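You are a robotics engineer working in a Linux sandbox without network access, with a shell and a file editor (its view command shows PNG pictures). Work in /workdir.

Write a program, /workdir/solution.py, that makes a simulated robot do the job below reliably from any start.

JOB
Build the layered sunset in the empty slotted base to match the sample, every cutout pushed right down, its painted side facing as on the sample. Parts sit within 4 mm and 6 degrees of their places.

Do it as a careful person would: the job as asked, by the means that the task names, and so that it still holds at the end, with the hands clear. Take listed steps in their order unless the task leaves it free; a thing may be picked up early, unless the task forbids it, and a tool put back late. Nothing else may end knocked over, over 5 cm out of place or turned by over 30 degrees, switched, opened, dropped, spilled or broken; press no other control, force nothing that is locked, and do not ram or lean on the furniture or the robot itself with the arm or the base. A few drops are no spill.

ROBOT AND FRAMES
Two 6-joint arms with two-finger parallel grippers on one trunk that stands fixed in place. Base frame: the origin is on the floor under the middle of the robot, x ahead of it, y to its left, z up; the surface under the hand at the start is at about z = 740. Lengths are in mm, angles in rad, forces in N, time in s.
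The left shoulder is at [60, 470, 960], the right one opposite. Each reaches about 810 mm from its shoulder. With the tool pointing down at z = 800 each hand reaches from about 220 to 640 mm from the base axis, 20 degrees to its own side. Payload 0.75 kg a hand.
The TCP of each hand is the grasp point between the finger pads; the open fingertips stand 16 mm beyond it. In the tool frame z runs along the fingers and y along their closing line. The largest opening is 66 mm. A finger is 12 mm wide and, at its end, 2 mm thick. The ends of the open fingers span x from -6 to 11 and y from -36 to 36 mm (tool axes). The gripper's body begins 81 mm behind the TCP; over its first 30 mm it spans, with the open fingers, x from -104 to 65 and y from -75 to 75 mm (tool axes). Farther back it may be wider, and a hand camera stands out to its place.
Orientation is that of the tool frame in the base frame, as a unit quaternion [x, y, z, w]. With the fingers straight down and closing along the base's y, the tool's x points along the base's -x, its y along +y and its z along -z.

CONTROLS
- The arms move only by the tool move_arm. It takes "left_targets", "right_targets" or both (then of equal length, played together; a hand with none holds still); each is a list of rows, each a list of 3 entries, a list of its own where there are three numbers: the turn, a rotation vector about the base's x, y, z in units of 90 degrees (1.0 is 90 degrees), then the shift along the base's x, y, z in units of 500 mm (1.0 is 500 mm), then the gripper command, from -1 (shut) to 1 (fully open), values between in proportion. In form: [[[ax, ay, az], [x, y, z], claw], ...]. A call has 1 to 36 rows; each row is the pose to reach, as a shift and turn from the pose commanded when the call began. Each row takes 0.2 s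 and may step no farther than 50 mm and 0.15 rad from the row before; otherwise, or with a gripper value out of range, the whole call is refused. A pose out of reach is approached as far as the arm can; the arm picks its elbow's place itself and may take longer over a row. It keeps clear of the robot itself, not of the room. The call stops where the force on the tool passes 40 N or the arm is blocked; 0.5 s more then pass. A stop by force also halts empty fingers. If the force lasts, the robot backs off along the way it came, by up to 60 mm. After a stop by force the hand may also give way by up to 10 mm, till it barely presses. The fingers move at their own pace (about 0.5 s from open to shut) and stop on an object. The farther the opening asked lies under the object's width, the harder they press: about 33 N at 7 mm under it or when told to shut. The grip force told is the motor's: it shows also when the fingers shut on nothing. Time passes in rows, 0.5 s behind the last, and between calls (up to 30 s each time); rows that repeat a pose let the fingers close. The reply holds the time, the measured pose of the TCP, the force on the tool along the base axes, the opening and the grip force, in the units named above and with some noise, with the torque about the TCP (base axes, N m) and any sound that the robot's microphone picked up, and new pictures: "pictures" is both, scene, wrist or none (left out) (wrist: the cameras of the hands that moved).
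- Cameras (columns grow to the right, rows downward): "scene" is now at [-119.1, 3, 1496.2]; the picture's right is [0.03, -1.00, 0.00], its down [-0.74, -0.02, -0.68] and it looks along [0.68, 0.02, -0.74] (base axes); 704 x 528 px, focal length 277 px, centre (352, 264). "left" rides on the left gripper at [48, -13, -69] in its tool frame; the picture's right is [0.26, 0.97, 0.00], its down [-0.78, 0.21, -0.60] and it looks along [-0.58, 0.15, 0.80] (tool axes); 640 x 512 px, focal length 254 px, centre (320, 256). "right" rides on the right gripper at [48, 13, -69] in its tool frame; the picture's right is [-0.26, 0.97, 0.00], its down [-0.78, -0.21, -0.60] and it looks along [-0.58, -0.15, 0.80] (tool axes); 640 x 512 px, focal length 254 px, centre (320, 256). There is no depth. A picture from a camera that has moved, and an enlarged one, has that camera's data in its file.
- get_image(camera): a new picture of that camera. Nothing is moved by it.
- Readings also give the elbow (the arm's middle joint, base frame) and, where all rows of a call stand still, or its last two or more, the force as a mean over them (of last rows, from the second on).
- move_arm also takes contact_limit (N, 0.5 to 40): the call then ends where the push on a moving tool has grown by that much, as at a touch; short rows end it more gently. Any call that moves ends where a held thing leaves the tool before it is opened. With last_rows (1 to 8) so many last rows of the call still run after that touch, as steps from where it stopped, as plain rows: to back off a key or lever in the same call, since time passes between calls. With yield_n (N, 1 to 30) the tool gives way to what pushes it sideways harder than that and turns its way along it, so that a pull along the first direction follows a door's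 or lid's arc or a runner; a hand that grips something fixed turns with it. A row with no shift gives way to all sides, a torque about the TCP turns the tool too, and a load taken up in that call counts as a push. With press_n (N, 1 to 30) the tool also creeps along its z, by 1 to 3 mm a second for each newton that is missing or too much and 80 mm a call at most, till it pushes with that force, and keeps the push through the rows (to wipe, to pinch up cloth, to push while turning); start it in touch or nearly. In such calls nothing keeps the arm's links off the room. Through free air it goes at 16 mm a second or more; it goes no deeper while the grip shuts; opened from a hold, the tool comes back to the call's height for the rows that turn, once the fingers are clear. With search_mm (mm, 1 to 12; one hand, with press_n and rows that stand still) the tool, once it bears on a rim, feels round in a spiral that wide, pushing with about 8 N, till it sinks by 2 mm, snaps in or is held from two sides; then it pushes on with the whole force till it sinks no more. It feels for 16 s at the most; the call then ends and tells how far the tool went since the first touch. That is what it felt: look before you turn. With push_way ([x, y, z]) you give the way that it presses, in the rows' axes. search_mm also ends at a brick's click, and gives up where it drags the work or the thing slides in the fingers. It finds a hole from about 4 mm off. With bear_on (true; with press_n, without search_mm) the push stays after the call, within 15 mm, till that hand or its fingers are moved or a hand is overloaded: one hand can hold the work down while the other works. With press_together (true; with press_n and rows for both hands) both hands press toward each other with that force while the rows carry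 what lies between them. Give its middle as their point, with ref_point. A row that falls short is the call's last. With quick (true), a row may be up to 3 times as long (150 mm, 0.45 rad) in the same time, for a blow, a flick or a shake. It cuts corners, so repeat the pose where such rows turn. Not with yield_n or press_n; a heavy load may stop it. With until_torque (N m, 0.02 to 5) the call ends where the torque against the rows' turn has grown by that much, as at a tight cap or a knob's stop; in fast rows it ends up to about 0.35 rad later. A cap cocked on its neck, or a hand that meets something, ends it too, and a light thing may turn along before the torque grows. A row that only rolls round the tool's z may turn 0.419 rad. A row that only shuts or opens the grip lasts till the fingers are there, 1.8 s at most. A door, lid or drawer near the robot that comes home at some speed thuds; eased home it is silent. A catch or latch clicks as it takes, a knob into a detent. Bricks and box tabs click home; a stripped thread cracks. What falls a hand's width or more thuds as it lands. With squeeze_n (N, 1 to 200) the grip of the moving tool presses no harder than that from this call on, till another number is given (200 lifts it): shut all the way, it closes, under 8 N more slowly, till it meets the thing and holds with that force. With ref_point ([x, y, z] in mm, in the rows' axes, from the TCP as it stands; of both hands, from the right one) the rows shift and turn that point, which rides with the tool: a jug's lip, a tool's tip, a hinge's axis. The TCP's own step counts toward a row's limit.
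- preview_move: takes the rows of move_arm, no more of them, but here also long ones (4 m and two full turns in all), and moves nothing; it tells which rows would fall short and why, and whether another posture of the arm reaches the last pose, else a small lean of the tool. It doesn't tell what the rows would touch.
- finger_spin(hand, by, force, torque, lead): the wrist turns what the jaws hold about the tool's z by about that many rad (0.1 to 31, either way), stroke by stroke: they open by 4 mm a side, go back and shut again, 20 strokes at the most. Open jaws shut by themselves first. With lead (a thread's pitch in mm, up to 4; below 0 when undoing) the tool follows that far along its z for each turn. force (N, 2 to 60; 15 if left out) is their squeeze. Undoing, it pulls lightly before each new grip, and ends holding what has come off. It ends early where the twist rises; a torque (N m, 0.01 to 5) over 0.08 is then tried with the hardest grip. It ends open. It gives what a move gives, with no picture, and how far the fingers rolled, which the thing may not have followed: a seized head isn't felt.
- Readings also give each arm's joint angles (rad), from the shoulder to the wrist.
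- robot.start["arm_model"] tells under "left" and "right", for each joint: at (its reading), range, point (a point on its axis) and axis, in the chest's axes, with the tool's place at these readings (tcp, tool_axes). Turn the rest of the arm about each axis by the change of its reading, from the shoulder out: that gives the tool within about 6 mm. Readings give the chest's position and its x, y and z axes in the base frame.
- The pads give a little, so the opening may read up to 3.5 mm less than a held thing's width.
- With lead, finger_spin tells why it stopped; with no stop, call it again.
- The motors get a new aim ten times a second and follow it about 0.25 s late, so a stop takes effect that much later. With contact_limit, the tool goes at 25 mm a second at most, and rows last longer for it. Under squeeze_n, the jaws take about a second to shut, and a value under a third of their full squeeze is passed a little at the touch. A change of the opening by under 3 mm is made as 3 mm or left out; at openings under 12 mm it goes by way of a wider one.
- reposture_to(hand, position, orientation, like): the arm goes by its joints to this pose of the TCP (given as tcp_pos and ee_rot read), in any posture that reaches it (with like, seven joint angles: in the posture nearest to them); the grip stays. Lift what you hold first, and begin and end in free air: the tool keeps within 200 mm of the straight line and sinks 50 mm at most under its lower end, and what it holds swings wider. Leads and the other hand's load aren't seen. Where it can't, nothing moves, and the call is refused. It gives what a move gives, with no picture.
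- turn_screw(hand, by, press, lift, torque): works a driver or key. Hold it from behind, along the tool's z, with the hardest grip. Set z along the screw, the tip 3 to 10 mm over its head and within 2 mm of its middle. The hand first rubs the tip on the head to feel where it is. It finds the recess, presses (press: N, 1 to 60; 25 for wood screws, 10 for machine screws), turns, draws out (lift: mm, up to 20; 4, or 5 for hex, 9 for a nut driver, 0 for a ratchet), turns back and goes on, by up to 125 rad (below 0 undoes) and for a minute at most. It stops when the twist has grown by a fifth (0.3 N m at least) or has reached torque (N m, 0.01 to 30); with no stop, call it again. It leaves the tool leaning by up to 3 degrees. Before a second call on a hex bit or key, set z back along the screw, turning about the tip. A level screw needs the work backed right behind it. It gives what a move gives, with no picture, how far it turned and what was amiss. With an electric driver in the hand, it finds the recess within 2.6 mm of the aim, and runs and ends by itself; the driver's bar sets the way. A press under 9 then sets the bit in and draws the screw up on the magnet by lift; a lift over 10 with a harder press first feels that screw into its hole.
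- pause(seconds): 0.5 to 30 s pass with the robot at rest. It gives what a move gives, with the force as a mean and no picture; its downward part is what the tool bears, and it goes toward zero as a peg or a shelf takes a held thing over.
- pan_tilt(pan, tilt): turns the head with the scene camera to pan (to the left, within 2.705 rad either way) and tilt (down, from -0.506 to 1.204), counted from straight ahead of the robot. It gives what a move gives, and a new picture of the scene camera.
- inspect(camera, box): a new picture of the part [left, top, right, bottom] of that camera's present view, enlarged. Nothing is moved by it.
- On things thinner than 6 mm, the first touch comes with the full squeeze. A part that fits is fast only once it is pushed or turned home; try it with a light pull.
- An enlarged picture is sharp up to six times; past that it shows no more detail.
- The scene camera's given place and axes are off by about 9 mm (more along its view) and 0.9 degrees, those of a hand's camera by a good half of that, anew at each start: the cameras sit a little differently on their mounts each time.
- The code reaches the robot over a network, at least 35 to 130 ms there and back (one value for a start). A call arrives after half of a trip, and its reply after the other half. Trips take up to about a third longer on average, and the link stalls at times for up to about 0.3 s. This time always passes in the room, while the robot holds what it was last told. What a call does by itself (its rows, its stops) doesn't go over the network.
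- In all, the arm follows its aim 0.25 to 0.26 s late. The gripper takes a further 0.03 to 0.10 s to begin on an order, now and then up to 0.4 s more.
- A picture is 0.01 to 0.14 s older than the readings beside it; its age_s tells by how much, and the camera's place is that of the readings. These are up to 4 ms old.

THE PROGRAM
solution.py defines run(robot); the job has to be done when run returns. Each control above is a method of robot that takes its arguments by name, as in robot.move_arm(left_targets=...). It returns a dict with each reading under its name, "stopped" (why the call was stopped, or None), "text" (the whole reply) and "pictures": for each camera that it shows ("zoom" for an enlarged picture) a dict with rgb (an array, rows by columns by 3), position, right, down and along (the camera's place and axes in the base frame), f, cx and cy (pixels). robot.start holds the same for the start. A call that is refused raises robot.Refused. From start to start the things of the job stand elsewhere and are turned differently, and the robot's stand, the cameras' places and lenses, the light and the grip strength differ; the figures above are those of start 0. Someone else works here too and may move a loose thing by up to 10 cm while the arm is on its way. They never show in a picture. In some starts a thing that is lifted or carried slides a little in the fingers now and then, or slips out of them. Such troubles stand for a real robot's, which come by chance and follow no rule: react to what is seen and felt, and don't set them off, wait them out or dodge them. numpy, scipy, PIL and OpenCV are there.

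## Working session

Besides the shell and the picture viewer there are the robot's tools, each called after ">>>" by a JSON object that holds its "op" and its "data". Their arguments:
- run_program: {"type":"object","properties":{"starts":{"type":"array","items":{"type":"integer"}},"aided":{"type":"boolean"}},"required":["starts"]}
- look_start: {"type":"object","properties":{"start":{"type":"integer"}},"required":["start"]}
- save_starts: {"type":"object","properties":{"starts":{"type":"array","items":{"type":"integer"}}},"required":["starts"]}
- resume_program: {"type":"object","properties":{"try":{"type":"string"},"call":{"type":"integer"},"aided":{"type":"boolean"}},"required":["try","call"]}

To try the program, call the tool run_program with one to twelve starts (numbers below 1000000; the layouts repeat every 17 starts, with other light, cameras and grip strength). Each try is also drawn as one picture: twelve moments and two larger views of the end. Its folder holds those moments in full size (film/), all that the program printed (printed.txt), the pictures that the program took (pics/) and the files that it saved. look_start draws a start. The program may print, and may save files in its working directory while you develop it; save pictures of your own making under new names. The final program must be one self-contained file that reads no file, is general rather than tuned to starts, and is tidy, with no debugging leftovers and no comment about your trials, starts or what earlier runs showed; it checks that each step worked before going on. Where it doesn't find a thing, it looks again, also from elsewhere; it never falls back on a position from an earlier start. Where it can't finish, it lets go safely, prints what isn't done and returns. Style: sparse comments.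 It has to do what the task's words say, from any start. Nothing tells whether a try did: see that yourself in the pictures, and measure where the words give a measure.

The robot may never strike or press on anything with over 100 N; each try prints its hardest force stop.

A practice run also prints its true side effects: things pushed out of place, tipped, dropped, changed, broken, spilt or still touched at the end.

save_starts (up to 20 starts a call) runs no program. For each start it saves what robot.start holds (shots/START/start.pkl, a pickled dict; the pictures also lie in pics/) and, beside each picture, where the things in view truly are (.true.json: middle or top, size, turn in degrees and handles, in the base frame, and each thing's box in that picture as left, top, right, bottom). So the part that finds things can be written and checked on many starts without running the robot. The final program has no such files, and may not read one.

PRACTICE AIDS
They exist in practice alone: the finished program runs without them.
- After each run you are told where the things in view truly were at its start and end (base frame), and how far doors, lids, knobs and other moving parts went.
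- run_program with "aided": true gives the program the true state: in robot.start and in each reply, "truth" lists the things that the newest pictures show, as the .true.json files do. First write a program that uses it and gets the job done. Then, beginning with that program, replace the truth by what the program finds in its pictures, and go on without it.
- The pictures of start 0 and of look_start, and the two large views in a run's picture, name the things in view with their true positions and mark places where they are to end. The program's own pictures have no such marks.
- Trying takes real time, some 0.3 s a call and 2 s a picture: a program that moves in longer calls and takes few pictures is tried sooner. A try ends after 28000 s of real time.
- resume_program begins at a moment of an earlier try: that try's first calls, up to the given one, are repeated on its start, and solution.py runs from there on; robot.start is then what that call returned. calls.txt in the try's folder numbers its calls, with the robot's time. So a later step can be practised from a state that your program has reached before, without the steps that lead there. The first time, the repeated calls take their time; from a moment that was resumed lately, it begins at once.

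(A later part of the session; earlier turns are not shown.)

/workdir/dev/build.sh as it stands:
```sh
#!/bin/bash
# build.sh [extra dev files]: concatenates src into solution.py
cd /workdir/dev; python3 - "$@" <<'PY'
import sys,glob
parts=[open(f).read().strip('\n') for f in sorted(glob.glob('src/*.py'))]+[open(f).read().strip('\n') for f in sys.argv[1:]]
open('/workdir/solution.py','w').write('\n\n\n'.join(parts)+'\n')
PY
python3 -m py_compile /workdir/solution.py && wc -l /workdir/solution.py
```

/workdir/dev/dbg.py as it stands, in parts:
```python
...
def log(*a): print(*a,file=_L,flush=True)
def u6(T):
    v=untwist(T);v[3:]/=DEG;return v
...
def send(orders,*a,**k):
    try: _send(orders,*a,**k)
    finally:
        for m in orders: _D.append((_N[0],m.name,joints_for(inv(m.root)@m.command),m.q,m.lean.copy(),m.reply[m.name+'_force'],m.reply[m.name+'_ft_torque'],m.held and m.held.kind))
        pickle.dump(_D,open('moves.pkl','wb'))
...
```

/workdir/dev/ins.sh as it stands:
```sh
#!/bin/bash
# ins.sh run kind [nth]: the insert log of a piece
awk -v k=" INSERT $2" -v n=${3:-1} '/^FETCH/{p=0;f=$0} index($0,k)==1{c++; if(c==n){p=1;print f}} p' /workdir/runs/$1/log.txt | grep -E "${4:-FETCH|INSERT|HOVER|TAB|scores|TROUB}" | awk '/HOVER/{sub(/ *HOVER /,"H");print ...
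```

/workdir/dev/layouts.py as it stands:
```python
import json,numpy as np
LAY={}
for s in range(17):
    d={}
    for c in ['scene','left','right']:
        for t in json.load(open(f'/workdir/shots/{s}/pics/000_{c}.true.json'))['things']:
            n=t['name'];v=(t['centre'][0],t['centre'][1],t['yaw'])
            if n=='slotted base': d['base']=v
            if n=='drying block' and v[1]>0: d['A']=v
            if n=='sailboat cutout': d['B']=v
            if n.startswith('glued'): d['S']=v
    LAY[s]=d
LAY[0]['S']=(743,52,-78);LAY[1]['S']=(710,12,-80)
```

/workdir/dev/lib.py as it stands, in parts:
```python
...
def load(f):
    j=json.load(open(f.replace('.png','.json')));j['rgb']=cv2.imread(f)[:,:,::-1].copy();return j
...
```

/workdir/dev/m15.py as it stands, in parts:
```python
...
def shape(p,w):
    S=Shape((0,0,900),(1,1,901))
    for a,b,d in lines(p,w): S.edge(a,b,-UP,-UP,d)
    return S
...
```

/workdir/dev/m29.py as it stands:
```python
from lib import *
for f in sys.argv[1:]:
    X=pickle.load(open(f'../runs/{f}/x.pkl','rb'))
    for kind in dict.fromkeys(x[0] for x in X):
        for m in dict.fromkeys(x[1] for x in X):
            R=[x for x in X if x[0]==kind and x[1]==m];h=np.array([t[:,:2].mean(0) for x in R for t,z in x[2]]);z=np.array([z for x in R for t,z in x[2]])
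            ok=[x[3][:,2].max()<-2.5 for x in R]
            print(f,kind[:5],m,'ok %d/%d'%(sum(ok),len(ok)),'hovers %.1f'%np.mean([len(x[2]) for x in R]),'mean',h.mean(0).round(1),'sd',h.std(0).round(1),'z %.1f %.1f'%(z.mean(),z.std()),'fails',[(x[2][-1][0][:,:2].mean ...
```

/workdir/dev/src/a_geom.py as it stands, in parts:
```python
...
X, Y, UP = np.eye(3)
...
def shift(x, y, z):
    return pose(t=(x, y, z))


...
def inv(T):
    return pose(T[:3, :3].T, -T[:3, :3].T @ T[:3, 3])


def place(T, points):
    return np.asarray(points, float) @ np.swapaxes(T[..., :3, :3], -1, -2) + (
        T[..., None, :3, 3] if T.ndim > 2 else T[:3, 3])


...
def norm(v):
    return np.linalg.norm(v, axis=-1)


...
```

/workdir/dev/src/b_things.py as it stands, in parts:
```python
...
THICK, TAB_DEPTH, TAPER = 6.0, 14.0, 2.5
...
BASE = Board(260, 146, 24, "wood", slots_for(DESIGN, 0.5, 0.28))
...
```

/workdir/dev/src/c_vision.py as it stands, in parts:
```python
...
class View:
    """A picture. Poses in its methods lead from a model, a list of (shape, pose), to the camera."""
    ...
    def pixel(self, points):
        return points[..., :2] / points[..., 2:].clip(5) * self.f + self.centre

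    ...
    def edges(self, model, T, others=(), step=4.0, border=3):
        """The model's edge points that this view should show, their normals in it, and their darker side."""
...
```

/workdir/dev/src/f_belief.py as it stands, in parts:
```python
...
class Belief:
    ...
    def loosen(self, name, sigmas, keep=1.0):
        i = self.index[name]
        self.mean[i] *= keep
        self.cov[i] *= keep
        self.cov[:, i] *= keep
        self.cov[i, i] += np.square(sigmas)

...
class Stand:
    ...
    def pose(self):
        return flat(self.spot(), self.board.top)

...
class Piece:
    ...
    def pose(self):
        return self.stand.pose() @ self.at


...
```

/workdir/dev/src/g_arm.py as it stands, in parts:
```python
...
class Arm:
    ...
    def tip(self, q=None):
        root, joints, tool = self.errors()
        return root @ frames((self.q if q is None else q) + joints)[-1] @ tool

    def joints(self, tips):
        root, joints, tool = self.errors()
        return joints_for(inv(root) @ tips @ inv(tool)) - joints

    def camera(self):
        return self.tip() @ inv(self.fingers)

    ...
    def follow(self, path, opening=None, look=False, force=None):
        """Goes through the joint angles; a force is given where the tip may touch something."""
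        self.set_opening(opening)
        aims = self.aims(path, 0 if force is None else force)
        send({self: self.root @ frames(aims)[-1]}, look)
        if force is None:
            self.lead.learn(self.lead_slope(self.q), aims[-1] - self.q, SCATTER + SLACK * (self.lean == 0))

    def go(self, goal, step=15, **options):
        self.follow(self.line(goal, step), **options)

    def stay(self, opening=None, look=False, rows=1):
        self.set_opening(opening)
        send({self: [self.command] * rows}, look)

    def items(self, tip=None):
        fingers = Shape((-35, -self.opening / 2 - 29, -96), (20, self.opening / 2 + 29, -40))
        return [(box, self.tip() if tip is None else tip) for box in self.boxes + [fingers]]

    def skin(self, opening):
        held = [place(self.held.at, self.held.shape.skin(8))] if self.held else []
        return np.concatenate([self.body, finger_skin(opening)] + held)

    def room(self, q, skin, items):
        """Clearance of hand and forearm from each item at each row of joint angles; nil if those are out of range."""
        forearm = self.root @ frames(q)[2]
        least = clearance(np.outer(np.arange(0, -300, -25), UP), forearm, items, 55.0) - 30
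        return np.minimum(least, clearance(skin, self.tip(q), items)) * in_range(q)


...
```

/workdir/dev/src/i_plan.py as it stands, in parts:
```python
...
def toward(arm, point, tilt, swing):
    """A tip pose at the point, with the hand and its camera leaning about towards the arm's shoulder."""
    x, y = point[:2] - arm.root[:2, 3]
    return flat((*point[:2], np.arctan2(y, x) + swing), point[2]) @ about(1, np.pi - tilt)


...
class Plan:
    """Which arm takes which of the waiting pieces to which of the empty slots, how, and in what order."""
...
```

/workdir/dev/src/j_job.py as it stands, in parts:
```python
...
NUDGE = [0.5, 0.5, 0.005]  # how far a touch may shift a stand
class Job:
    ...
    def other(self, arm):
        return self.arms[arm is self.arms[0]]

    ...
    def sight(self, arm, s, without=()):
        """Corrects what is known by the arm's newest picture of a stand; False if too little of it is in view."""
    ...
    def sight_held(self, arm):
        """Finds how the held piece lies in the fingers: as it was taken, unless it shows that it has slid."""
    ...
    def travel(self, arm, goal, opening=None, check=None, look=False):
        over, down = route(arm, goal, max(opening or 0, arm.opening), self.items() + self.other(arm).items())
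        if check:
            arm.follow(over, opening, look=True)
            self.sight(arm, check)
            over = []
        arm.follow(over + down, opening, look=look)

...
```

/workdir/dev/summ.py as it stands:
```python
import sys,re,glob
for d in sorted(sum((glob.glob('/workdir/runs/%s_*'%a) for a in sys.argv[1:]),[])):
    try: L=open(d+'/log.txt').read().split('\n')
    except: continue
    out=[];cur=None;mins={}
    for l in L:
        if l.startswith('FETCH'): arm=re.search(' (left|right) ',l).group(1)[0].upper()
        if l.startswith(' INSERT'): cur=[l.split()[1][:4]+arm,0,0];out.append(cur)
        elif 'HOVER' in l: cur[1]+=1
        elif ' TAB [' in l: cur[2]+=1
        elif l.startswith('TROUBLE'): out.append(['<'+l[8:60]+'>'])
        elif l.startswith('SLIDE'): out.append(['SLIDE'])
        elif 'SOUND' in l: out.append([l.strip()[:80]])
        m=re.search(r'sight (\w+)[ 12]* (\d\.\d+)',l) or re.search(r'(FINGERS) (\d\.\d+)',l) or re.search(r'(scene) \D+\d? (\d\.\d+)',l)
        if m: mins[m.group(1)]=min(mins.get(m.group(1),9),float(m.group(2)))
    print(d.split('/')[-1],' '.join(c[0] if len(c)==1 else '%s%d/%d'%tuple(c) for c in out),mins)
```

```bash
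cd /workdir/dev; python3 m29.py 021_start0; python3 summ.py 018 020; ls ../runs/021_start0 | grep -v '^o' ; grep -n "INSERT\|FETCH" ../runs/021_start0/log.txt
```

```text
021_start0 hill A ok 7/7 hovers 3.6 mean [0.4 0.4] sd [1.  1.1] z 3.0 1.3 fails []
021_start0 hill B ok 7/7 hovers 2.0 mean [-0.6 -0.2] sd [1.1 0.5] z 2.5 1.5 fails []
021_start0 hill L ok 7/7 hovers 2.0 mean [0.2 0.1] sd [0.8 0.8] z 2.7 1.4 fails []
021_start0 hill F ok 6/7 hovers 3.1 mean [ 0.1 -0.7] sd [0.7 0.4] z 2.7 2.1 fails [([0.2, -0.2], [1.6, -0.9])]
021_start0 sailb A ok 0/7 hovers 2.6 mean [1.3 0.5] sd [1.7 1.1] z 3.3 1.2 fails [([1.1, 0.3], [1.3, 2.7]), ([-0.2, 0.3], [-0.2, 1.0]), ([0.2, -0.3], [0.6, 1.8])]
021_start0 sailb B ok 0/7 hovers 1.4 mean [0.3 0.5] sd [0.5 0.7] z 3.1 0.8 fails [([0.3, 0.7], [0.2, 2.5]), ([1.0, 0.6], [0.8, 1.8]), ([0.8, -0.4], [0.6, 0.5])]
021_start0 sailb L ok 0/7 hovers 1.6 mean [0.5 0.2] sd [0.4 0.6] z 3.4 1.3 fails [([-0.1, 0.3], [-0.1, 1.2]), ([0.3, 0.5], [0.1, 1.4]), ([0.9, -0.1], [1.0, 1.1])]
021_start0 sailb F ok 0/7 hovers 1.6 mean [0.5 0.2] sd [0.3 0.9] z 2.7 1.6 fails [([0.2, 0.6], [0.1, 1.2]), ([0.3, -0.4], [0.4, -0.5]), ([1.0, -0.7], [0.8, -1.2])]
021_start0 mount A ok 0/21 hovers 3.9 mean [ 0.6 -0.2] sd [1.2 1.3] z 2.7 1.3 fails [([-0.6, -0.4], [-1.5, 1.5]), ([-0.4, -0.1], [-0.4, 1.6]), ([-0.4, -0.8], [-0.7, 0.6])]
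021_start0 mount B ok 0/21 hovers 2.7 mean [0.3 0.1] sd [0.7 1.3] z 2.7 1.2 fails [([0.1, -0.3], [-0.6, 1.9]), ([-0.2, -0.3], [-1.0, 1.0]), ([0.4, 0.5], [0.2, 2.0])]
021_start0 mount L ok 0/21 hovers 2.2 mean [ 0.5 -0.2] sd [1. 1.] z 2.7 1.4 fails [([0.4, 0.2], [0.3, 1.0]), ([0.8, -0.7], [0.3, 0.1]), ([1.1, 0.1], [0.5, 1.9])]
021_start0 mount F ok 0/21 hovers 2.8 mean [0.3 0.3] sd [0.8 0.9] z 3.1 1.7 fails [([0.3, 0.2], [0.4, 0.9]), ([-0.1, 0.0], [0.2, -0.5]), ([-0.1, 0.6], [-0.1, 1.4])]
021_start0 sun A ok 0/7 hovers 3.7 mean [ 0.6 -0.1] sd [1.1 1.7] z 3.1 1.2 fails [([0.7, -0.6], [0.4, 1.9]), ([0.8, -0.3], [-0.2, 3.1]), ([-0.5, 0.4], [0.1, 5.5])]
021_start0 sun B ok 1/7 hovers 2.1 mean [ 0.4 -0.4] sd [0.9 1.3] z 3.0 1.9 fails [([-0.9, 0.3], [-1.5, 2.2]), ([-0.4, -0.5], [-0.3, 2.8]), ([-0.3, 0.0], [-0.9, 2.8])]
021_start0 sun L ok 0/7 hovers 4.4 mean [ 0.5 -0. ] sd [0.9 1.4] z 2.9 1.5 fails [([0.9, 0.7], [0.8, 1.6]), ([-0.1, -0.0], [-0.4, 2.9]), ([0.1, -0.2], [0.2, 2.8])]
021_start0 sun F ok 0/7 hovers 2.7 mean [ 0.7 -0.3] sd [1. 1.] z 3.0 1.7 fails [([0.2, -0.7], [-0.1, 0.1]), ([0.9, 0.6], [1.0, -0.3]), ([-0.9, -0.2], [-0.7, -0.0])]
018_start4 shorL1/3 hillL2/3 mounR17/23 sunR1/3 clouR2/3 waveR1/3 sailR2/3 lighL1/3 clouL3/3 skyL3/3 tallL1/3 {'FINGERS': 0.82, 'base': 0.63, 'block': 0.77}
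018_start8 <#12 a cutout or its slot is out of reach> {'FINGERS': 0.79, 'base': 0.39, 'block': 0.93}
020_start0 SLIDE <#25 the fingertips slid off the base> SLIDE waveR1/3 shorL1/4 lighL2/5 hillL1/3 sailR3/4 clouR1/3 mounR17/19 sunR12/13 clouL1/3 skyL1/4 tallL1/3 {'scene': 0.74, 'FINGERS': 0.86, 'base': 0.74, 'block': 0.78}
020_start8 SLIDE <#27 the fingertips slid off the base> clouL1/3 hillL3/6 shorL2/3 lighL3/3 mounR2/3 sunR1/3 waveR3/3 sailR7/13 tallL2/4 clouR9/13 skyL1/3 {'scene': 0.77, 'FINGERS': 0.77, 'base': 0.66, 'block': 0.82}
calls.txt
film
film.png
log.txt
moves.pkl
pics
printed.txt
solution.py
x.pkl
75:FETCH wave right hold [-17.   0.   8.] z [0.05, 0.0, -1.0] D 403 cpu 14
84: INSERT wave D 454
115:FETCH short pine left hold [ 0.  0. 32.] z [0.29, 0.0, -0.96] D 378 cpu 18
123: INSERT short pine D 513
156:FETCH lighthouse left hold [ 0.  0. 52.] z [0.62, 0.0, -0.79] D 400 cpu 22
164: INSERT lighthouse D 564
216:FETCH hill left hold [-20.   0.  20.] z [0.17, 0.0, -0.98] D 340 cpu 28
477: INSERT hill D 473
505:FETCH sailboat right hold [ 1.  0. 47.] z [-0.05, 0.0, -1.0] D 450 cpu 48
744: INSERT sailboat D 485
892:FETCH cloud right hold [ 0.  0. 81.] z [-0.17, 0.0, -0.98] D 447 cpu 73
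900: INSERT cloud D 539
1265:FETCH mountain right hold [-22.   0.  36.] z [-0.17, 0.0, -0.98] D 499 cpu 102
1525: INSERT mountain D 511
2178: INSERT mountain D 508
2839: INSERT mountain D 505
2924:FETCH sun right hold [ 0.  0. 80.] z [-0.29, 0.0, -0.96] D 456 cpu 249
3201: INSERT sun D 538
```

```bash
cd /workdir/dev; ./ins.sh 020_start0 sailboat; ./ins.sh 020_start0 mountain;./ins.sh 020_start0 sun; ./ins.sh 020_start0 hill
```

```text
FETCH sailboat right hold [ 1. 0. 47.] z [0.05, 0.0, -1.0] D 454 cpu 47 
 INSERT sailboat D 486 
 #114 TAB [[2.1, 2.2, 21.1]] [ 0.8 0.2 -0.3] w 5.3 F [1.5, 0.8, 2.0] s 0.45 0.47 [-0.2 0.2 1.2 0.1 -0.2 -0.1]
H[[2.2, 0.4, 1.9]] H[[-0.5, 3.4, 5.3]] H[[-0.8, -0.0, 5.4]] 
 #120 TAB [[-1.9, -1.4, -0.5]] [-0.6 0.3 0.3] w 5.3 F [-0.3, -1.1, 13.2] s 0.40 0.38 [-0. 0.1 1.6 -0.2 -0.5 -0.2]
 #121 TAB [[0.3, -0.1, -5.4]] [1.3 0.2 0.4] w 5.3 F [2.5, 6.5, -3.4] s 0.39 0.41 [ 0.1 0. 0.4 0. -0.4 -0.1]
 #122 TAB [[0.3, 0.0, -14.1]] [1.4 0.4 0.2] w 5.5 F [-1.7, -2.9, 4.0] s 0.25 0.37 [-0.3 0.9 0.3 1.1 0.3 -0. ]
FETCH mountain right hold [-22. 0. 36.] z [-0.17, 0.0, -0.98] D 499 cpu 56 
 INSERT mountain D 508 
 #146 TAB [[6.6, 4.4, 20.7], [6.6, 2.9, 22.1]] [ 0.8 -0.8 -0.8] w 4.8 F [0.4, 1.2, 0.8] s 0.46 0.73 [ 3.8 -0.1 1.4 -0.5 -1.2 -0.2]
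H[[3.4, -0.6, 2.9], [3.4, -1.0, 2.3]] H[[-1.1, 2.5, 6.2], [-1.1, 3.2, 5.8]] H[[0.8, -0.5, 4.8], [0.8, -0.0, 4.6]] 
 #152 TAB [[-4.3, 0.9, 0.9], [-4.3, 1.6, 0.6]] [-0.3 0.2 0.4] w 4.8 F [0.2, -1.0, 11.8] s 0.67 0.72 [ 1. -0. 0.6 0.1 -1.1 -0.3]
 #153 TAB [[-2.0, 0.2, 0.5], [-2.0, 0.7, 1.8]] [ 1.8 -0.8 0.3] w 4.8 F [3.2, 7.1, 0.7] s 0.67 0.73 [ 1.3 -0.1 0.7 0.1 -1.4 -0.3]
 #154 TAB [[-1.1, -1.6, 14.4], [-1.1, -1.4, 15.0]] [ 0.1 -0.4 0.1] w 4.8 F [0.6, -0.4, -4.2] s 0.72 0.74 [ 0.2 -0. 0.2 0.1 -0.2 -0.1]
H[[1.6, -0.8, 4.1], [1.6, -1.3, 3.7]] H[[0.3, 1.2, 4.4], [0.3, 1.1, 4.4]] H[[0.1, 1.5, 3.6], [0.1, 1.8, 3.4]] 
 #161 TAB [[-3.8, 2.1, 0.7], [-3.8, 2.1, 0.8]] [-0.4 -0.1 -0. ] w 4.8 F [-2.5, -5.1, 9.5] s 0.68 0.71 [ 0.6 -0. 0.5 0.1 -0.6 -0.3]
 #162 TAB [[-2.3, 1.9, 1.0], [-2.3, 2.9, 0.0]] [1.4 0.5 0.6] w 4.8 F [2.9, 7.3, 1.3] s 0.69 0.74 [ 0.9 -0. 0.5 0.1 -0.9 -0.2]
 #163 TAB [[0.2, 2.3, 16.2], [0.2, 1.5, 18.6]] [ 0.3 -1.4 -0.4] w 4.8 F [1.6, 2.0, -3.1] s 0.60 0.70 [ 1.4 -0.1 1. 0.3 -1.5 -0.5]
H[[1.6, 0.1, 4.5], [1.6, 0.3, 4.6]] H[[1.4, 0.9, 4.0], [1.4, 0.5, 4.0]] H[[0.2, 1.1, 2.6], [0.2, 1.3, 2.8]] 
 #170 TAB [[-4.4, 2.0, 1.1], [-4.4, 1.6, 1.0]] [ 0.2 0.1 -0.2] w 4.8 F [0.1, -3.3, 9.4] s 0.67 0.72 [ 0.9 0. 0.3 0.1 -0.9 -0.3]
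 #171 TAB [[-2.3, 0.0, 0.9], [-2.3, 1.1, 1.4]] [ 1.2 -0.3 0.6] w 4.8 F [-4.3, -3.2, 6.1] s 0.64 0.73 [ 0.9 -0. 0.5 0.1 -1.3 -0.3]
 #172 TAB [[-3.5, 0.9, 16.0], [-3.5, 0.6, 16.1]] [ 0.1 -0. -0.2] w 4.8 F [-0.6, -0.6, -2.3] s 0.68 0.69 [ 0.6 -0. 0.4 0.1 -0.6 -0.2]
H[[2.0, 1.8, 5.7], [2.0, 2.0, 5.5]] H[[1.9, 0.8, 5.8], [1.9, 0.9, 5.7]] H[[-1.0, -0.1, 5.0], [-1.0, -0.2, 5.0]] 
 #178 TAB [[-4.6, 2.1, 0.9], [-4.6, 1.4, 1.6]] [-0.5 -0.4 -0.4] w 4.8 F [-0.4, -0.8, 12.8] s 0.62 0.69 [ 1. -0. 0.5 0.2 -1. -0.4]
 #179 TAB [[-2.9, 1.5, 1.3], [-2.9, 3.3, 0.5]] [0.7 0.4 1. ] w 4.8 F [-5.3, -7.4, 7.5] s 0.69 0.71 [ 0.8 -0. 0.3 0.1 -0.8 -0.2]
 #180 TAB [[-5.4, 1.0, 14.5], [-5.4, 1.2, 14.8]] [ 0.4 -0.2 0.1] w 4.8 F [0.3, 1.0, -3.1] s 0.67 0.71 [ 0.7 0. 0.1 0.1 -0.7 -0.1]
H[[2.2, -0.4, 5.4], [2.2, -0.7, 4.9]] H[[2.0, 1.1, 5.0], [2.0, 0.9, 5.2]] H[[-0.9, 0.9, 4.7], [-0.9, 0.9, 4.5]] 
 #186 TAB [[-5.5, 2.8, 1.3], [-5.5, 3.1, 0.3]] [0.2 0.6 0.2] w 4.8 F [0.6, -1.4, 13.1] s 0.64 0.70 [ 1.1 -0. 0.4 0.2 -1. -0.3]
 #187 TAB [[-1.6, 1.3, 0.8], [-1.6, 1.3, 1.1]] [ 1.5 -0.2 -0. ] w 4.8 F [-3.3, -6.5, 7.4] s 0.67 0.73 [ 0.9 -0. 0.3 0.1 -0.9 -0.2]
 #188 TAB [[-1.1, 0.6, 15.7], [-1.1, 0.2, 15.9]] [ 0. -0.1 -0.2] w 4.8 F [0.1, 0.7, -3.4] s 0.68 0.69 [ 0.4 -0. 0.4 0.1 -0.4 -0.2]
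H[[2.0, 0.6, 4.2], [2.0, 0.9, 4.1]] H[[0.9, -0.4, 5.9], [0.9, -0.1, 5.9]] 
 #192 TAB [[-5.5, 4.6, 1.1], [-5.5, 3.9, 0.3]] [ 0.2 0.4 -0.4] w 4.8 F [0.3, -2.1, 13.2] s 0.66 0.71 [ 0.8 -0. 0.5 0.1 -0.8 -0.3]
 #193 TAB [[-0.4, -0.4, -3.4], [-0.4, -0.1, -3.5]] [2.5 0.1 0.2] w 4.8 F [6.3, 7.2, -3.5] s 0.67 0.71 [ 0.8 -0. 0.3 0.1 -0.8 -0.2]
 #194 TAB [[0.0, -0.3, -13.2], [0.0, -0.2, -13.1]] [-0.3 -0.1 0. ] w 4.8 F [-4.0, -7.2, 9.2] s 0.71 0.75 [ 0.7 0.2 0.3 0.3 -0.6 -0.2]
FETCH sun right hold [ 0. 0. 80.] z [-0.29, 0.0, -0.96] D 461 cpu 70 
 INSERT sun D 521 
 #205 TAB [[0.0, 2.3, 20.2]] [0.1 0.4 0.1] w 4.8 F [0.7, 0.2, 2.7] s 0.39 0.61 [ 2.2 -0.3 0. 0. 0.2 -0.2]
H[[2.5, -0.6, 3.4]] H[[-0.3, 2.7, 6.4]] H[[0.9, -2.9, 1.9]] 
 #212 TAB [[-4.0, 2.8, 0.6]] [-0.5 -0.4 0.2] w 4.8 F [3.1, 0.6, 11.2] s 0.53 0.62 [ 0.8 -0.1 0.2 -0.1 -0.6 0. ]
 #213 TAB [[-0.5, 3.8, 0.4]] [ 2.3 0.4 -0.3] w 4.8 F [4.7, 5.4, 1.0] s 0.60 0.61 [0.1 0. 0.2 0.1 0. 0. ]
 #214 TAB [[-0.8, 1.1, 14.5]] [ 0.1 -0. 0.2] w 4.8 F [-5.6, -6.2, -0.7] s 0.62 0.63 [ 0.1 0. 0.3 0.1 0.1 -0. ]
H[[1.7, 1.9, 5.8]] H[[1.5, -0.6, 3.6]] H[[-1.1, 2.0, 4.3]] 
 #221 TAB [[-5.3, 0.2, 0.4]] [-0.6 0.7 -0.1] w 4.8 F [0.6, 0.0, 8.7] s 0.61 0.61 [ 0. 0. -0.1 0. -0.1 0.1]
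 #222 TAB [[1.6, 1.1, -0.1]] [1.3 0.6 0.2] w 4.8 F [3.4, 4.8, -0.7] s 0.59 0.59 [0.1 0. 0.4 0.1 0.1 0. ]
 #223 TAB [[-1.3, -0.6, 12.9]] [-0.1 -0.1 0.2] w 4.8 F [-4.6, -5.8, -1.1] s 0.58 0.59 [-0.1 0.1 0.2 0.1 0.2 0. ]
H[[1.8, 0.8, 6.4]] H[[-0.2, 1.5, 4.9]] H[[0.4, 1.5, 6.3]] 
 #230 TAB [[-3.2, 1.8, 0.4]] [-0.2 -0. 0. ] w 4.8 F [1.3, -1.8, 8.8] s 0.61 0.61 [-0. 0. -0.1 0. -0. 0. ]
 #231 TAB [[-1.5, 1.5, 0.3]] [1.2 0.4 0.1] w 4.8 F [-4.5, -4.2, 3.4] s 0.62 0.62 [ 0.3 0. 0.6 0.1 -0. 0. ]
 #232 TAB [[-1.3, 1.2, 14.3]] [-0. -0. -0.1] w 4.8 F [-4.2, -5.4, -1.1] s 0.64 0.64 [ 0.2 0. 0.5 0.1 -0. 0. ]
H[[2.3, -0.7, 5.6]] H[[-1.8, 2.7, 4.7]] H[[0.8, 2.0, 3.3]] 
 #239 TAB [[-3.8, 0.6, 0.3]] [-0.2 -0.4 0.2] w 4.8 F [1.4, -0.5, 8.9] s 0.54 0.62 [ 0.6 -0. 0. 0. -0.4 0. ]
 #240 TAB [[0.6, -0.0, -5.8]] [ 0.3 0.5 -0.1] w 4.8 F [-4.9, -5.4, 0.4] s 0.58 0.59 [-0. 0. 0.6 0.1 0.2 -0.1]
 #241 TAB [[1.4, -0.4, -13.8]] [ 0.1 -0.7 -0.1] w 4.8 F [-4.2, -6.3, 7.0] s 0.57 0.63 [-0.7 0.1 0.4 0.1 0.6 -0. ]
FETCH hill left hold [-20. 0. 20.] z [0.05, 0.0, -1.0] D 344 cpu 43 
 INSERT hill D 488 
 #100 TAB [[2.3, 1.7, 19.0], [2.3, 2.3, 19.8]] [ 0.2 -0.8 0.8] w 4.8 F [0.7, -1.0, 1.6] s 0.63 0.74 [ 0.6 -0.1 1.3 0.1 -0.6 -0. ]
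H[[-0.6, -0.3, 4.6], [-0.6, -0.0, 4.7]] 
 #102 TAB [[-0.3, -0.1, -5.5], [-0.3, -0.3, -5.3]] [-0.1 -0.2 -0.3] w 4.8 F [-0.2, -2.0, 1.2] s 0.77 0.78 [-0. -0. 1. 0.2 -0.7 0. ]
 #103 TAB [[-0.7, -0.1, -13.6], [-0.7, -0.2, -13.8]] [-0. 0.3 -0.1] w 4.8 F [-2.8, 6.0, 5.9] s 0.84 0.86 [ 0.2 -0. 0.8 0.2 0.1 -0. ]
```

```bash
cd /workdir/dev; ./ins.sh 020_start0 mountain 1 "sight|TAB|HOVER|miss" | head -60; ./ins.sh 020_start0 hill 1 "sight|TAB|HOVER|miss"; python3 -c "
import json,glob
f=sorted(glob.glob('/workdir/shots/0/pics/*.true.json'))[0];j=json.load(open(f));print(str(j)[:1200])"
```

```text
 #145 r n22 miss [-2.9 2.8 -0.1] [10 4 -7 -7 3 7] [ 1 1 -1 -1 -1 1] 
 #145 sight base 0.80 n264 [ 0.1 -0.2 -0.1 -0. -0.1 -0.1] 
 #146 r n9 miss [ 4.4 -0.2 2.1] [-7 0 -7 -1 1 0] [-1 1 1 1 -1 -1] 
 #146 sight base 0.78 n432 [-0. 0. 0.2 0. -0.1 -0.1] 
 #146 TAB [[6.6, 4.4, 20.7], [6.6, 2.9, 22.1]] [ 0.8 -0.8 -0.8] w 4.8 F [0.4, 1.2, 0.8] 
 #147 r n4 miss [ 1.2 -3.6 -1.3] [ -8 -8 21 8 -14 -11] [ 1 1 1 1 -1 -1] 
H[[3.4, -0.6, 2.9], [3.4, -1.0, 2.3]] 
 #148 r n3 miss [-0.3 -1. -1.6] [-1 5 -3 1 7 -1] [ 1 -1 -1 -1 1 1] 
 #149 r n2 miss [1.8 2. 2.1] [ -2 4 -14 3 8 -9] [ 1 1 1 1 -1 -1] 
H[[-1.1, 2.5, 6.2], [-1.1, 3.2, 5.8]] 
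 #150 r n2 miss [ 0. -1.1 -0.2] [ 0 -2 4 -2 0 1] [ 1 -1 1 -1 1 1] 
 #151 r n3 miss [ 0. -0.9 0.7] [-1 -5 6 1 -3 -7] [ 1 1 1 1 -1 -1] 
H[[0.8, -0.5, 4.8], [0.8, -0.0, 4.6]] 
 #152 r n5 miss [-0.4 4.2 7.9] [ 5 -9 -12 -2 9 5] [ 1 1 1 1 -1 -1] 
 #152 sight base 0.78 n438 [ 0.2 0.1 0.3 -0.2 -0. -0. ] 
 #152 TAB [[-4.3, 0.9, 0.9], [-4.3, 1.6, 0.6]] [-0.3 0.2 0.4] w 4.8 F [0.2, -1.0, 11.8] 
 #153 r n12 miss [-2. 7.1 6.8] [ 10 -6 -12 3 0 3] [-1 -1 1 1 -1 -1] 
 #153 sight base 0.74 n414 [ 0.2 -0.3 0.2 -0.1 -0. -0. ] 
 #153 TAB [[-2.0, 0.2, 0.5], [-2.0, 0.7, 1.8]] [ 1.8 -0.8 0.3] w 4.8 F [3.2, 7.1, 0.7] 
 #154 r n3 miss [-2. 0.6 -1.3] [ 6 1 2 -6 -2 5] [-1 -1 -1 1 1 -1] 
 #154 sight base 0.79 n427 [-0.1 0.3 0.2 0.1 -0. -0. ] 
 #154 TAB [[-1.1, -1.6, 14.4], [-1.1, -1.4, 15.0]] [ 0.1 -0.4 0.1] w 4.8 F [0.6, -0.4, -4.2] 
 #155 r n3 miss [ 0.1 -2.1 -0.1] [-4 -7 14 6 -9 -4] [-1 1 1 1 -1 -1] 
H[[1.6, -0.8, 4.1], [1.6, -1.3, 3.7]] 
 #156 r n2 miss [ 0.2 -2.5 0.2] [-3 -4 6 0 3 7] [ 1 -1 -1 -1 1 1] 
 #157 r n3 miss [1. 0.2 0.4] [-1 0 -2 0 -1 -1] [ 1 1 1 1 -1 -1] 
H[[0.3, 1.2, 4.4], [0.3, 1.1, 4.4]] 
 #158 r n2 miss [-0.3 -0.8 -2.1] [-2 0 7 4 -7 -4] [ 1 -1 -1 -1 1 1] 
 #159 r n2 miss [ 1.3 0.5 -0.5] [-1 2 -1 1 -4 -6] [ 1 1 1 -1 -1 -1] 
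H[[0.1, 1.5, 3.6], [0.1, 1.8, 3.4]] 
 #160 r n2 miss [-0.5 -1. 0.4] [-2 -4 6 4 -1 -6] [ 1 -1 -1 -1 1 1] 
 #161 r n9 miss [0.4 4.6 7.9] [ 6 -3 -23 -7 19 12] [ 1 1 1 1 -1 -1] 
 #161 sight base 0.78 n433 [-0.1 -0.1 0.2 -0.2 -0. 0. ] 
 #161 TAB [[-3.8, 2.1, 0.7], [-3.8, 2.1, 0.8]] [-0.4 -0.1 -0. ] w 4.8 F [-2.5, -5.1, 9.5] 
 #162 r n12 miss [-0.2 8.8 6.6] [ 9 4 -30 2 11 5] [-1 -1 1 1 -1 -1] 
 #162 sight base 0.77 n439 [ 0.4 -0.2 0. -0. -0.1 -0.1] 
 #162 TAB [[-2.3, 1.9, 1.0], [-2.3, 2.9, 0.0]] [1.4 0.5 0.6] w 4.8 F [2.9, 7.3, 1.3] 
 #163 r n3 miss [0.8 2.4 0.9] [ 1 5 -13 0 5 3] [-1 -1 -1 -1 1 1] 
 #163 sight base 0.78 n411 [-0.2 0.1 0.6 0. -0. -0. ] 
 #163 TAB [[0.2, 2.3, 16.2], [0.2, 1.5, 18.6]] [ 0.3 -1.4 -0.4] w 4.8 F [1.6, 2.0, -3.1] 
 #164 r n3 miss [ 0.9 -1.3 0.4] [-3 -1 1 -1 3 -4] [-1 1 1 1 -1 -1] 
H[[1.6, 0.1, 4.5], [1.6, 0.3, 4.6]] 
 #165 r n2 miss [ 0.3 -1.6 -1.1] [-3 1 2 3 3 -7] [ 1 -1 -1 -1 1 1] 
 #166 r n3 miss [ 1.3 -0.9 -0. ] [-3 -1 3 0 -3 0] [ 1 1 1 -1 -1 1] 
H[[1.4, 0.9, 4.0], [1.4, 0.5, 4.0]] 
 #167 r n2 miss [ 0.5 -1.3 -0.2] [-2 -1 2 1 2 -3] [ 1 -1 -1 -1 1 1] 
 #168 r n3 miss [ 1.1 0.5 -1.4] [-1 7 -9 -2 4 -1] [ 1 1 1 1 -1 -1] 
H[[0.2, 1.1, 2.6], [0.2, 1.3, 2.8]] 
 #169 r n3 miss [-0.7 -1.5 0.5] [ 0 -5 7 -2 0 5] [ 1 -1 1 -1 1 1] 
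 #170 r n10 miss [-0.2 4.5 8. ] [ 7 -10 -10 -5 5 14] [ 1 1 1 1 -1 -1] 
 #170 sight base 0.77 n431 [ 0.1 0.1 0. -0.2 -0.1 -0. ] 
 #170 TAB [[-4.4, 2.0, 1.1], [-4.4, 1.6, 1.0]] [ 0.2 0.1 -0.2] w 4.8 F [0.1, -3.3, 9.4] 
 #171 r n12 miss [-4.7 8.7 7. ] [14 -9 -6 10 -6 2] [-1 1 -1 1 1 -1] 
 #171 sight base 0.74 n414 [ 0. -0. 0. -0. -0. 0.] 
 #171 TAB [[-2.3, 0.0, 0.9], [-2.3, 1.1, 1.4]] [ 1.2 -0.3 0.6] w 4.8 F [-4.3, -3.2, 6.1] 
 #172 r n3 miss [-1.1 3.4 -0. ] [ 6 6 -12 -2 3 12] [-1 -1 -1 1 1 1] 
 #172 sight base 0.80 n418 [ 0. -0.1 0.1 -0. -0.1 -0. ] 
 #172 TAB [[-3.5, 0.9, 16.0], [-3.5, 0.6, 16.1]] [ 0.1 -0. -0.2] w 4.8 F [-0.6, -0.6, -2.3] 
 #173 r n3 miss [ 2.5 -1.1 1.7] [ -6 -3 0 2 1 -10] [-1 1 1 1 -1 -1] 
H[[2.0, 1.8, 5.7], [2.0, 2.0, 5.5]] 
 #99 l n25 miss [-1.7 -2.1 -1.8] [ -5 10 -10 1 5 6] [-1 1 -1 1 1 -1] 
 #99 sight base 0.93 n274 [ 0.1 0.1 0.5 -0. -0. -0.1] 
 #100 l n9 miss [ 2.3 -0. 0.7] [ 3 0 -2 4 -1 -5] [-1 1 1 1 -1 -1] 
 #100 sight base 0.92 n305 [-0.1 0. 0.4 -0. -0. 0. ] 
 #100 TAB [[2.3, 1.7, 19.0], [2.3, 2.3, 19.8]] [ 0.2 -0.8 0.8] w 4.8 F [0.7, -1.0, 1.6] 
 #101 l n4 miss [-0.5 0.5 0.5] [ 0 -5 6 -3 -4 -3] [-1 1 1 -1 -1 1] 
H[[-0.6, -0.3, 4.6], [-0.6, -0.0, 4.7]] 
 #102 l n5 miss [-0.6 0.6 1.6] [ 0 -8 9 -1 -6 4] [-1 1 1 1 -1 1] 
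 #102 sight base 0.97 n276 [-0.3 -0.2 0.2 -0.1 -0. 0. ] 
 #102 TAB [[-0.3, -0.1, -5.5], [-0.3, -0.3, -5.3]] [-0.1 -0.2 -0.3] w 4.8 F [-0.2, -2.0, 1.2] 
 #103 l n4 miss [-0.2 0.5 0.4] [ 1 0 -2 -3 6 7] [-1 1 -1 1 -1 -1] 
 #103 sight base 0.97 n276 [ 0.1 0.1 0. -0. -0. -0. ] 
 #103 TAB [[-0.7, -0.1, -13.6], [-0.7, -0.2, -13.8]] [-0. 0.3 -0.1] w 4.8 F [-2.8, 6.0, 5.9] 
 #104 l n1 miss [-0.5 -0.5 -0.3] [-1 2 -3 0 3 -3] [-1 1 -1 1 -1 -1] 
 #106 l n4 miss [ 0.1 1. -2.5] [ 1 6 -2 0 3 2] [-1 -1 -1 1 1 -1] 
 #106 sight base 0.94 n502 [-0. -0.2 0.2 -0.1 0. -0.1] 
 #107 l n24 miss [-2.2 -2.3 0.1] [-15 -19 12 2 -10 -17] [ 1 -1 1 1 1 1] 
{'time_s': 0.0, 'things': [{'name': 'slotted base', 'centre': [442.0, -63.0, 752.0], 'size': [260.0, 146.0, 24.0], 'yaw': -15.0, 'tilt': 0, 'foot_top_z': [740.0, 764.0], 'box': [0, 0, 179, 213]}, {'name': 'sky panel', 'centre': [484.0, 275.0, 828.0], 'size': [240.0, 6.0, 164.0], 'yaw': -96.0, 'tilt': 0, 'foot_top_z': [746.0, 910.0], 'box': [272, 196, 416, 298]}, {'name': 'lighthouse cutout', 'centre': [439.0, 375.0, 793.0], 'size': [44.0, 6.0, 95.0], 'yaw': -96.0, 'tilt': 0, 'foot_top_z': [746.0, 841.0], 'box': [417, 199, 462, 237]}, {'name': 'cloud cutout', 'centre': [430.0, 291.0, 804.0], 'size': [52.0, 6.0, 116.0], 'yaw': -96.0, 'tilt': 0, 'foot_top_z': [746.0, 862.0], 'box': [368, 184, 415, 231]}, {'name': 'tall pine cutout', 'centre': [420.0, 196.0, 791.0], 'size': [44.0, 6.0, 90.0], 'yaw': -96.0, 'tilt': 0, 'foot_top_z': [746.0, 836.0], 'box': [292, 162, 327, 192]}, {'name': 'hill cutout', 'centre': [380.0, 341.0, 773.0], 'size': [108.0, 6.0, 54.0], 'yaw': -96.0, 'tilt': 0, 'foot_top_z': [746.0, 800.0], 'box': [388, 143, 468, 177]}, {'name': 'short pine cutout', 'centre': [366.0, 207.0, 779.0], 'size': [34.0, 6.0, 66.0], 'yaw': -96.0, 'tilt': 0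, 'foot_top_z': [746.0, 812.0], 
```

```bash
cd /workdir/dev; python3 - <<'E'
from lib import *
X=pickle.load(open('../runs/021_start0/x.pkl','rb'))
for kind in ('hill','sailboat','mountain','sun'):
  for m in 'FB':
    R=[x for x in X if x[0]==kind and x[1]==m][:8]
    print(kind,m,' | '.join('%s>%s'%(x[2][-1][0][:,:2].mean(0).round(1),np.r_[x[3][:,:2].mean(0),x[3][:,2]].round(1)) for x in R))
E
sed -n 744,790p ../runs/021_start0/log.txt | cut -c1-170
```

```text
hill F [ 0.9 -0.6]>[-0.9 -0.3 -4.1 -4.3] | [ 0.  -0.1]>[-1.1 -0.4 -5.8 -6.1] | [-0.1 -0.4]>[-1.5 -0.2 -6.2 -6.4] | [-0.5 -0.7]>[-1.5 -0.7 -4.4 -4.8] | [-0.2 -0. ]>[-1.8 -0.3 -4.9 -5.1] | [ 0.2 -0.2]>[ 1.6 -0.9  0.6  0.8] | [-0.4 -0.4]>[-1.3 -0.4 -5.3 -5.7]
hill B [0.8 0.3]>[-0.  -0.5 -8.2 -8.4] | [-0.  -0.2]>[-0.3 -0.5 -8.  -8.2] | [-0.6 -0.7]>[-1.  -0.6 -6.  -5.6] | [0.4 0.4]>[-0.5 -1.1 -7.3 -7.5] | [0.2 0.1]>[-0.5 -0.4 -6.4 -6. ] | [ 0.  -0.4]>[-0.5 -0.8 -8.3 -8.4] | [ 0.3 -0.3]>[ 0.2 -0.6 -7.3 -7. ]
sailboat F [0.2 0.6]>[0.1 1.2 0.5] | [ 0.3 -0.4]>[ 0.4 -0.5 -0. ] | [ 1.  -0.7]>[ 0.8 -1.2 -0.2] | [ 0.1 -0.3]>[ 0.3 -1.1 -0.8] | [ 0.5 -0. ]>[ 0.1  1.4 -1. ] | [ 0.2 -0.4]>[ 0.6 -1.6 -1.6] | [0.7 0.7]>[ 0.7 -1.  -1.9]
sailboat B [0.3 0.7]>[0.2 2.5 0.4] | [1.  0.6]>[0.8 1.8 0.3] | [ 0.8 -0.4]>[ 0.6  0.5 -0.3] | [0.1 0.2]>[ 0.6  1.  -0.6] | [0.8 0.4]>[ 0.9  1.4 -0.8] | [0.6 0. ]>[ 0.3  1.9 -1.6] | [ 0.2 -0.4]>[-0.1  1.7 -1.9]
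mountain F [0.3 0.2]>[0.4 0.9 0.8 0.7] | [-0.1  0. ]>[ 0.2 -0.5  0.9  0.9] | [-0.1  0.6]>[-0.1  1.4  0.8  0.7] | [-0.9 -0.3]>[-1.4  1.   1.   0.7] | [0.4 0.1]>[0.3 1.7 0.8 0.8] | [ 0.3 -0.1]>[-0.5 -0.3  1.   0.9] | [1.  0.2]>[1.2 0.3 0.7 0.8] | [0.7 0.4]>[0.2 0.8 0.7 0.3]
mountain B [ 0.1 -0.3]>[-0.6  1.9  0.8  0.5] | [-0.2 -0.3]>[-1.   1.   0.9  0.9] | [0.4 0.5]>[0.2 2.  0.9 0.5] | [ 0.6 -0.1]>[0.5 1.6 0.3 0.3] | [ 0.5 -0.7]>[0.1 0.3 0.4 0. ] | [0.1 0.1]>[ 0.1  1.7  0.4 -0.1] | [0.3 0. ]>[-0.2  2.1  1.2  0.5] | [0.3 0.4]>[-0.6  2.5  0.7  0.2]
sun F [ 0.2 -0.7]>[-0.1  0.1 -0.9] | [0.9 0.6]>[ 1.  -0.3 -1.5] | [-0.9 -0.2]>[-0.7 -0.  -0.2] | [ 0.5 -0.5]>[ 0.7 -1.1 -0.4] | [1.1 0.5]>[ 0.6  0.1 -0.9] | [0.7 0.4]>[ 0.3 -0.1 -0.1] | [-0.2 -0.7]>[-0.3 -0.7 -0.4]
sun B [-0.9  0.3]>[-1.5  2.2 -0.5] | [-0.4 -0.5]>[-0.3  2.8 -1.3] | [ 1.  -0.5]>[ 2.1 -0.5 -6.9] | [-0.3  0. ]>[-0.9  2.8 -0.1] | [ 0.2 -0.1]>[-0.5  2.8 -0.6] | [ 0.4 -0. ]>[ 0.2  2.9 -0. ] | [ 0.9 -0.4]>[ 0.1  1.3 -0.4]
 INSERT sailboat D 485
  #355 r n12 miss [-2.   3.3  1.6] [  7   8 -18   0  11   5] [-1 -1  1  1 -1 -1] 
   #355 sight base 0.91 n400 [-0.6  0.1 -0.1  0.   0.1  0. ]
  #356 r n9 miss [-1.1  1.3  0.7] [ 4  0 -2 -1  1  1] [ 0  1  1  1 -1 -1] 
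   #356 sight base 0.86 n385 [ 0.1 -0.1  0.2 -0.1 -0.  -0. ]
   #356 piece sailboat 0.78 n84 [-0.1  0.2  0.  -0.2  0.   0.3]
   #356 piece sailboat 0.75 n82 [ 0.1 -0.2  1.5  0.2 -0.1 -0. ]
    scores 0.51 0.54 [ 0.3 -0.2  1.5 -0.1 -0.1 -0.1]
   #356 TAB [[-1.6, 0.6, 18.7]] [ 0.4 -0.   0.2] w 5.3 F [0.0, 1.0, 2.1]
  #357 r n3 miss [ 1.8 -2.4 -1.7] [-6  1  5  1 -3 -7] [-1  1  1  0 -1  0] 
    HOVER [[3.0, -0.4, 2.3]]
  #358 r n3 miss [ 0.4 -1.9 -0.5] [-3  3 -4  0 11  2] [ 1 -1 -1  0  1  1] 
  #359 r n3 miss [ 1.1 -0.5  0.6] [-3  0 -2  1  2 -4] [ 0  1  1  0 -1 -1] 
    HOVER [[1.1, 0.5, 4.7]]
  #360 r n5 miss [0.5 2.9 5. ] [  4  -4 -11  -3   8   6] [ 0  1  1  0 -1  0] 
   #360 sight base 0.92 n437 [ 0.3 -0.  -0.1  0.   0.   0. ]
   #360 piece sailboat 0.71 n76 [-0.1  0.2  0.  -0.7  0.   0.2]
   #360 piece sailboat 0.78 n86 [ 0.2 -0.1  1.2 -0.8  0.1 -0. ]
    scores 0.48 0.55 [ 0.1 -0.4  1.2 -0.4  0.1  0.1]
   #360 TAB [[-2.0, 1.7, -0.7]] [-0.4  0.  -0.1] w 5.3 F [1.4, 0.8, 11.5]
  #361 r n12 miss [0.  5.7 5.3] [  7   0 -20  -1  11   2] [-1 -1  1  0 -1 -1] 
   #361 sight base 0.88 n410 [-0.2 -0.1  0.  -0.  -0.  -0. ]
   #361 piece sailboat 0.81 n89 [-0.   0.   0.   0.4 -0.   0.1]
   #361 piece sailboat 0.79 n85 [ 0.1 -0.2  1.1  0.4 -0.2 -0. ]
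    scores 0.55 0.54 [ 0.3 -0.1  1.1  0.  -0.2 -0.1]
   #361 TAB [[-2.1, 0.8, -0.7]] [0.9 0.1 0.4] w 5.3 F [3.8, 5.9, -0.4]
  #362 r n3 miss [-1.5  1.1  1.9] [ 5 -5  2 -2 -1 10] [-1 -1 -1  0  1  1] 
   #362 sight base 0.86 n391 [-0.2  0.1  0.3 -0.  -0.  -0. ]
   #362 piece sailboat 0.76 n84 [ 0.   0.   0.   0.5 -0.   0.1]
   #362 piece sailboat 0.76 n84 [ 0.1 -0.1  0.8  0.2 -0.2 -0. ]
    scores 0.54 0.56 [ 0.2 -0.1  0.8  0.1 -0.2 -0. ]
   #362 TAB [[-1.6, -0.2, 17.6]] [ 0.3 -0.1 -0.3] w 5.3 F [-0.8, -0.5, -1.8]
  #363 r n3 miss [ 0.7 -1.4 -0.4] [-4 -2  6  2 -4 -5] [-1  1  1  0 -1 -1] 
    HOVER [[1.4, -0.4, 3.6]]
  #364 r n2 miss [ 0.4 -2.3  0.7] [-4 -4  5  0  2 -3] [ 1 -1 -1 -1  1  1] 
  #365 r n3 miss [ 1.4 -0.9  0.1] [-4  1 -2  1  2 -3] [ 0  1  1  0 -1  1] 
    HOVER [[1.6, 0.3, 4.1]]
  #366 r n2 miss [ 0.2 -1.1  0.2] [-1  2 -5 -1 10 -2] [ 1 -1 -1 -1  1  1] 
  #367 r n3 miss [0.2 0.8 0.2] [ 1  0  0  0 -3  0] [ 1  1  1  1 -1  0] 
    HOVER [[-0.5, 0.8, 4.2]]
  #368 r n5 miss [-0.5  5.   6. ] [  7  -3 -17  -1  12   6] [ 0  1  1  0 -1  0] 
   #368 sight base 0.93 n435 [ 0.5  0.  -0.3  0.  -0.   0. ]
   #368 piece sailboat 0.79 n89 [ 0.  -0.   0.  -0.3  0.   0.1]
   #368 piece sailboat 0.75 n84 [ 0.1 -0.1  0.3 -0.7  0.1  0. ]
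    scores 0.54 0.55 [ 0.  -0.   0.3  0.1  0.1  0. ]
   #368 TAB [[-4.7, 2.6, -0.7]] [-0.4  0.1  0.1] w 5.5 F [1.3, 1.2, 12.5]
  #369 r n12 miss [-2.9  9.5  5.4] [ 15  -1 -19   4   3   7] [-1  0 -1  0  0 -1] 
```

```bash
cd /workdir/dev; cat > x3.py <<'E'
_insert=Job.insert
KIND='sailboat'
def _plan(self):
    waiting=[p for p in self.pieces if p.stand in self.blocks];slots=[s for s in self.slots if not s.piece]
    P=Plan(self.arms,self.base,slots,waiting,self.items([self.base,*waiting]));st=P.steps
    P.steps=lambda b:sorted(st(b),key=lambda s:not(s[1] and s[1].piece.kind==KIND))
    return P
Job.plan=_plan
def _exp(self,arm,s,at):
    piece=arm.held;ends=np.array([(x,0,0) for x,_ in piece.shape.tabs]);o=self.other(arm);self._slot=s,at
    def aim(h,a=(0,0)): return s.pose()@at@shift(*a,TAB_DEPTH+h)@inv(piece.at)
    def tabs(q=None): return place(inv(s.pose()@at)@arm.tip(q)@piece.at,ends-TAB_DEPTH*UP)-ends
    self.travel(arm,aim(18),check=s,look=True)
    self.sight(arm,s);self.sight_held(arm)
    p=(s.pose()@at)[:3,3];inw=(o.root[:3,3]-p)*[1,1,0];inw/=norm(inw)
    for d in range(60,200,10):
        g=toward(o,p+inw*d+25*UP,0.7,0)
        if o.room(o.joints(g[None]),o.skin(66),self.items()+arm.items()).min()>20: break
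    self.travel(o,g,66,look=True);self.sight(o,s);log('OBS d',d)
    def shot(tag):
        tr={t['name']:t for t in arm.reply.get('truth',[])} if isinstance(arm.reply.get('truth'),list) else arm.reply.get('truth')
        log('SHOT',tag,tabs().round(1).tolist(),u6(inv(s.pose()@at)@arm.tip()@piece.at),str([(k,v['centre'],v['yaw'],v['tilt']) for k,v in tr.items() if 'sail' in k or 'slotted' in k]) if isinstance(tr,dict) and 'things' not in tr else str(tr)[:1500])
        for m in (arm,o):
            C=inv(m.camera());v=View(self.robot.get_image(camera=m.name)['pictures'][m.name]);c=v.pixel(place(C,p+3*UP));r=v.f*28/place(C,p)[2]
            z=self.robot.inspect(camera=m.name,box=[int(c[0]-r),int(c[1]-r*.8),int(c[0]+r),int(c[1]+r*.8)])['pictures']['zoom'];Z=View(z)
            im=Z.rgb.copy();cv2.imwrite('z%s_%s.png'%(tag,m.name[0]),im[:,:,::-1].astype(np.uint8))
            Cz=inv(m.camera()@inv(v.camera)@Z.camera)
            for sh,T,col in ((BASE,s.pose(),(0,255,0)),(piece.shape,arm.tip()@piece.at,(255,0,0))):
                for a,b in Z.pixel(place(Cz@T,sh.edges[:,:3])): cv2.circle(im,(int(a+.5),int(b+.5)),1,col,-1)
            cv2.imwrite('y%s_%s.png'%(tag,m.name[0]),im[:,:,::-1].astype(np.uint8))
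    for trial in range(4):
        for k in range(10):
            arm.follow([arm.joints(aim(h)) for h in(14,14,3)]);t=tabs()
            if abs(t[:,:2]*[.7,1]).max()<.6 and t[:,2].min()>.7: break
        arm.stay(look=True);self.sight(arm,s);self.sight_held(arm);shot('%dh'%trial)
        send({arm:[shift(0,0,-tabs()[:,2].min()-6)@arm.command]*2},True)
        self.belief.loosen(s.name,NUDGE);self.sight(arm,s);self.sight_held(arm);shot('%dp'%trial)
        arm.go(aim(14),8,look=True,force=0);self.sight(arm,s);self.sight_held(arm)
    raise SystemExit
Job.insert=_exp
_run2=run
def run(robot):
    try: _run2(robot)
    except SystemExit: pass
E
./build.sh dbg.py x3.py
```

```text
1599 /workdir/solution.py
```

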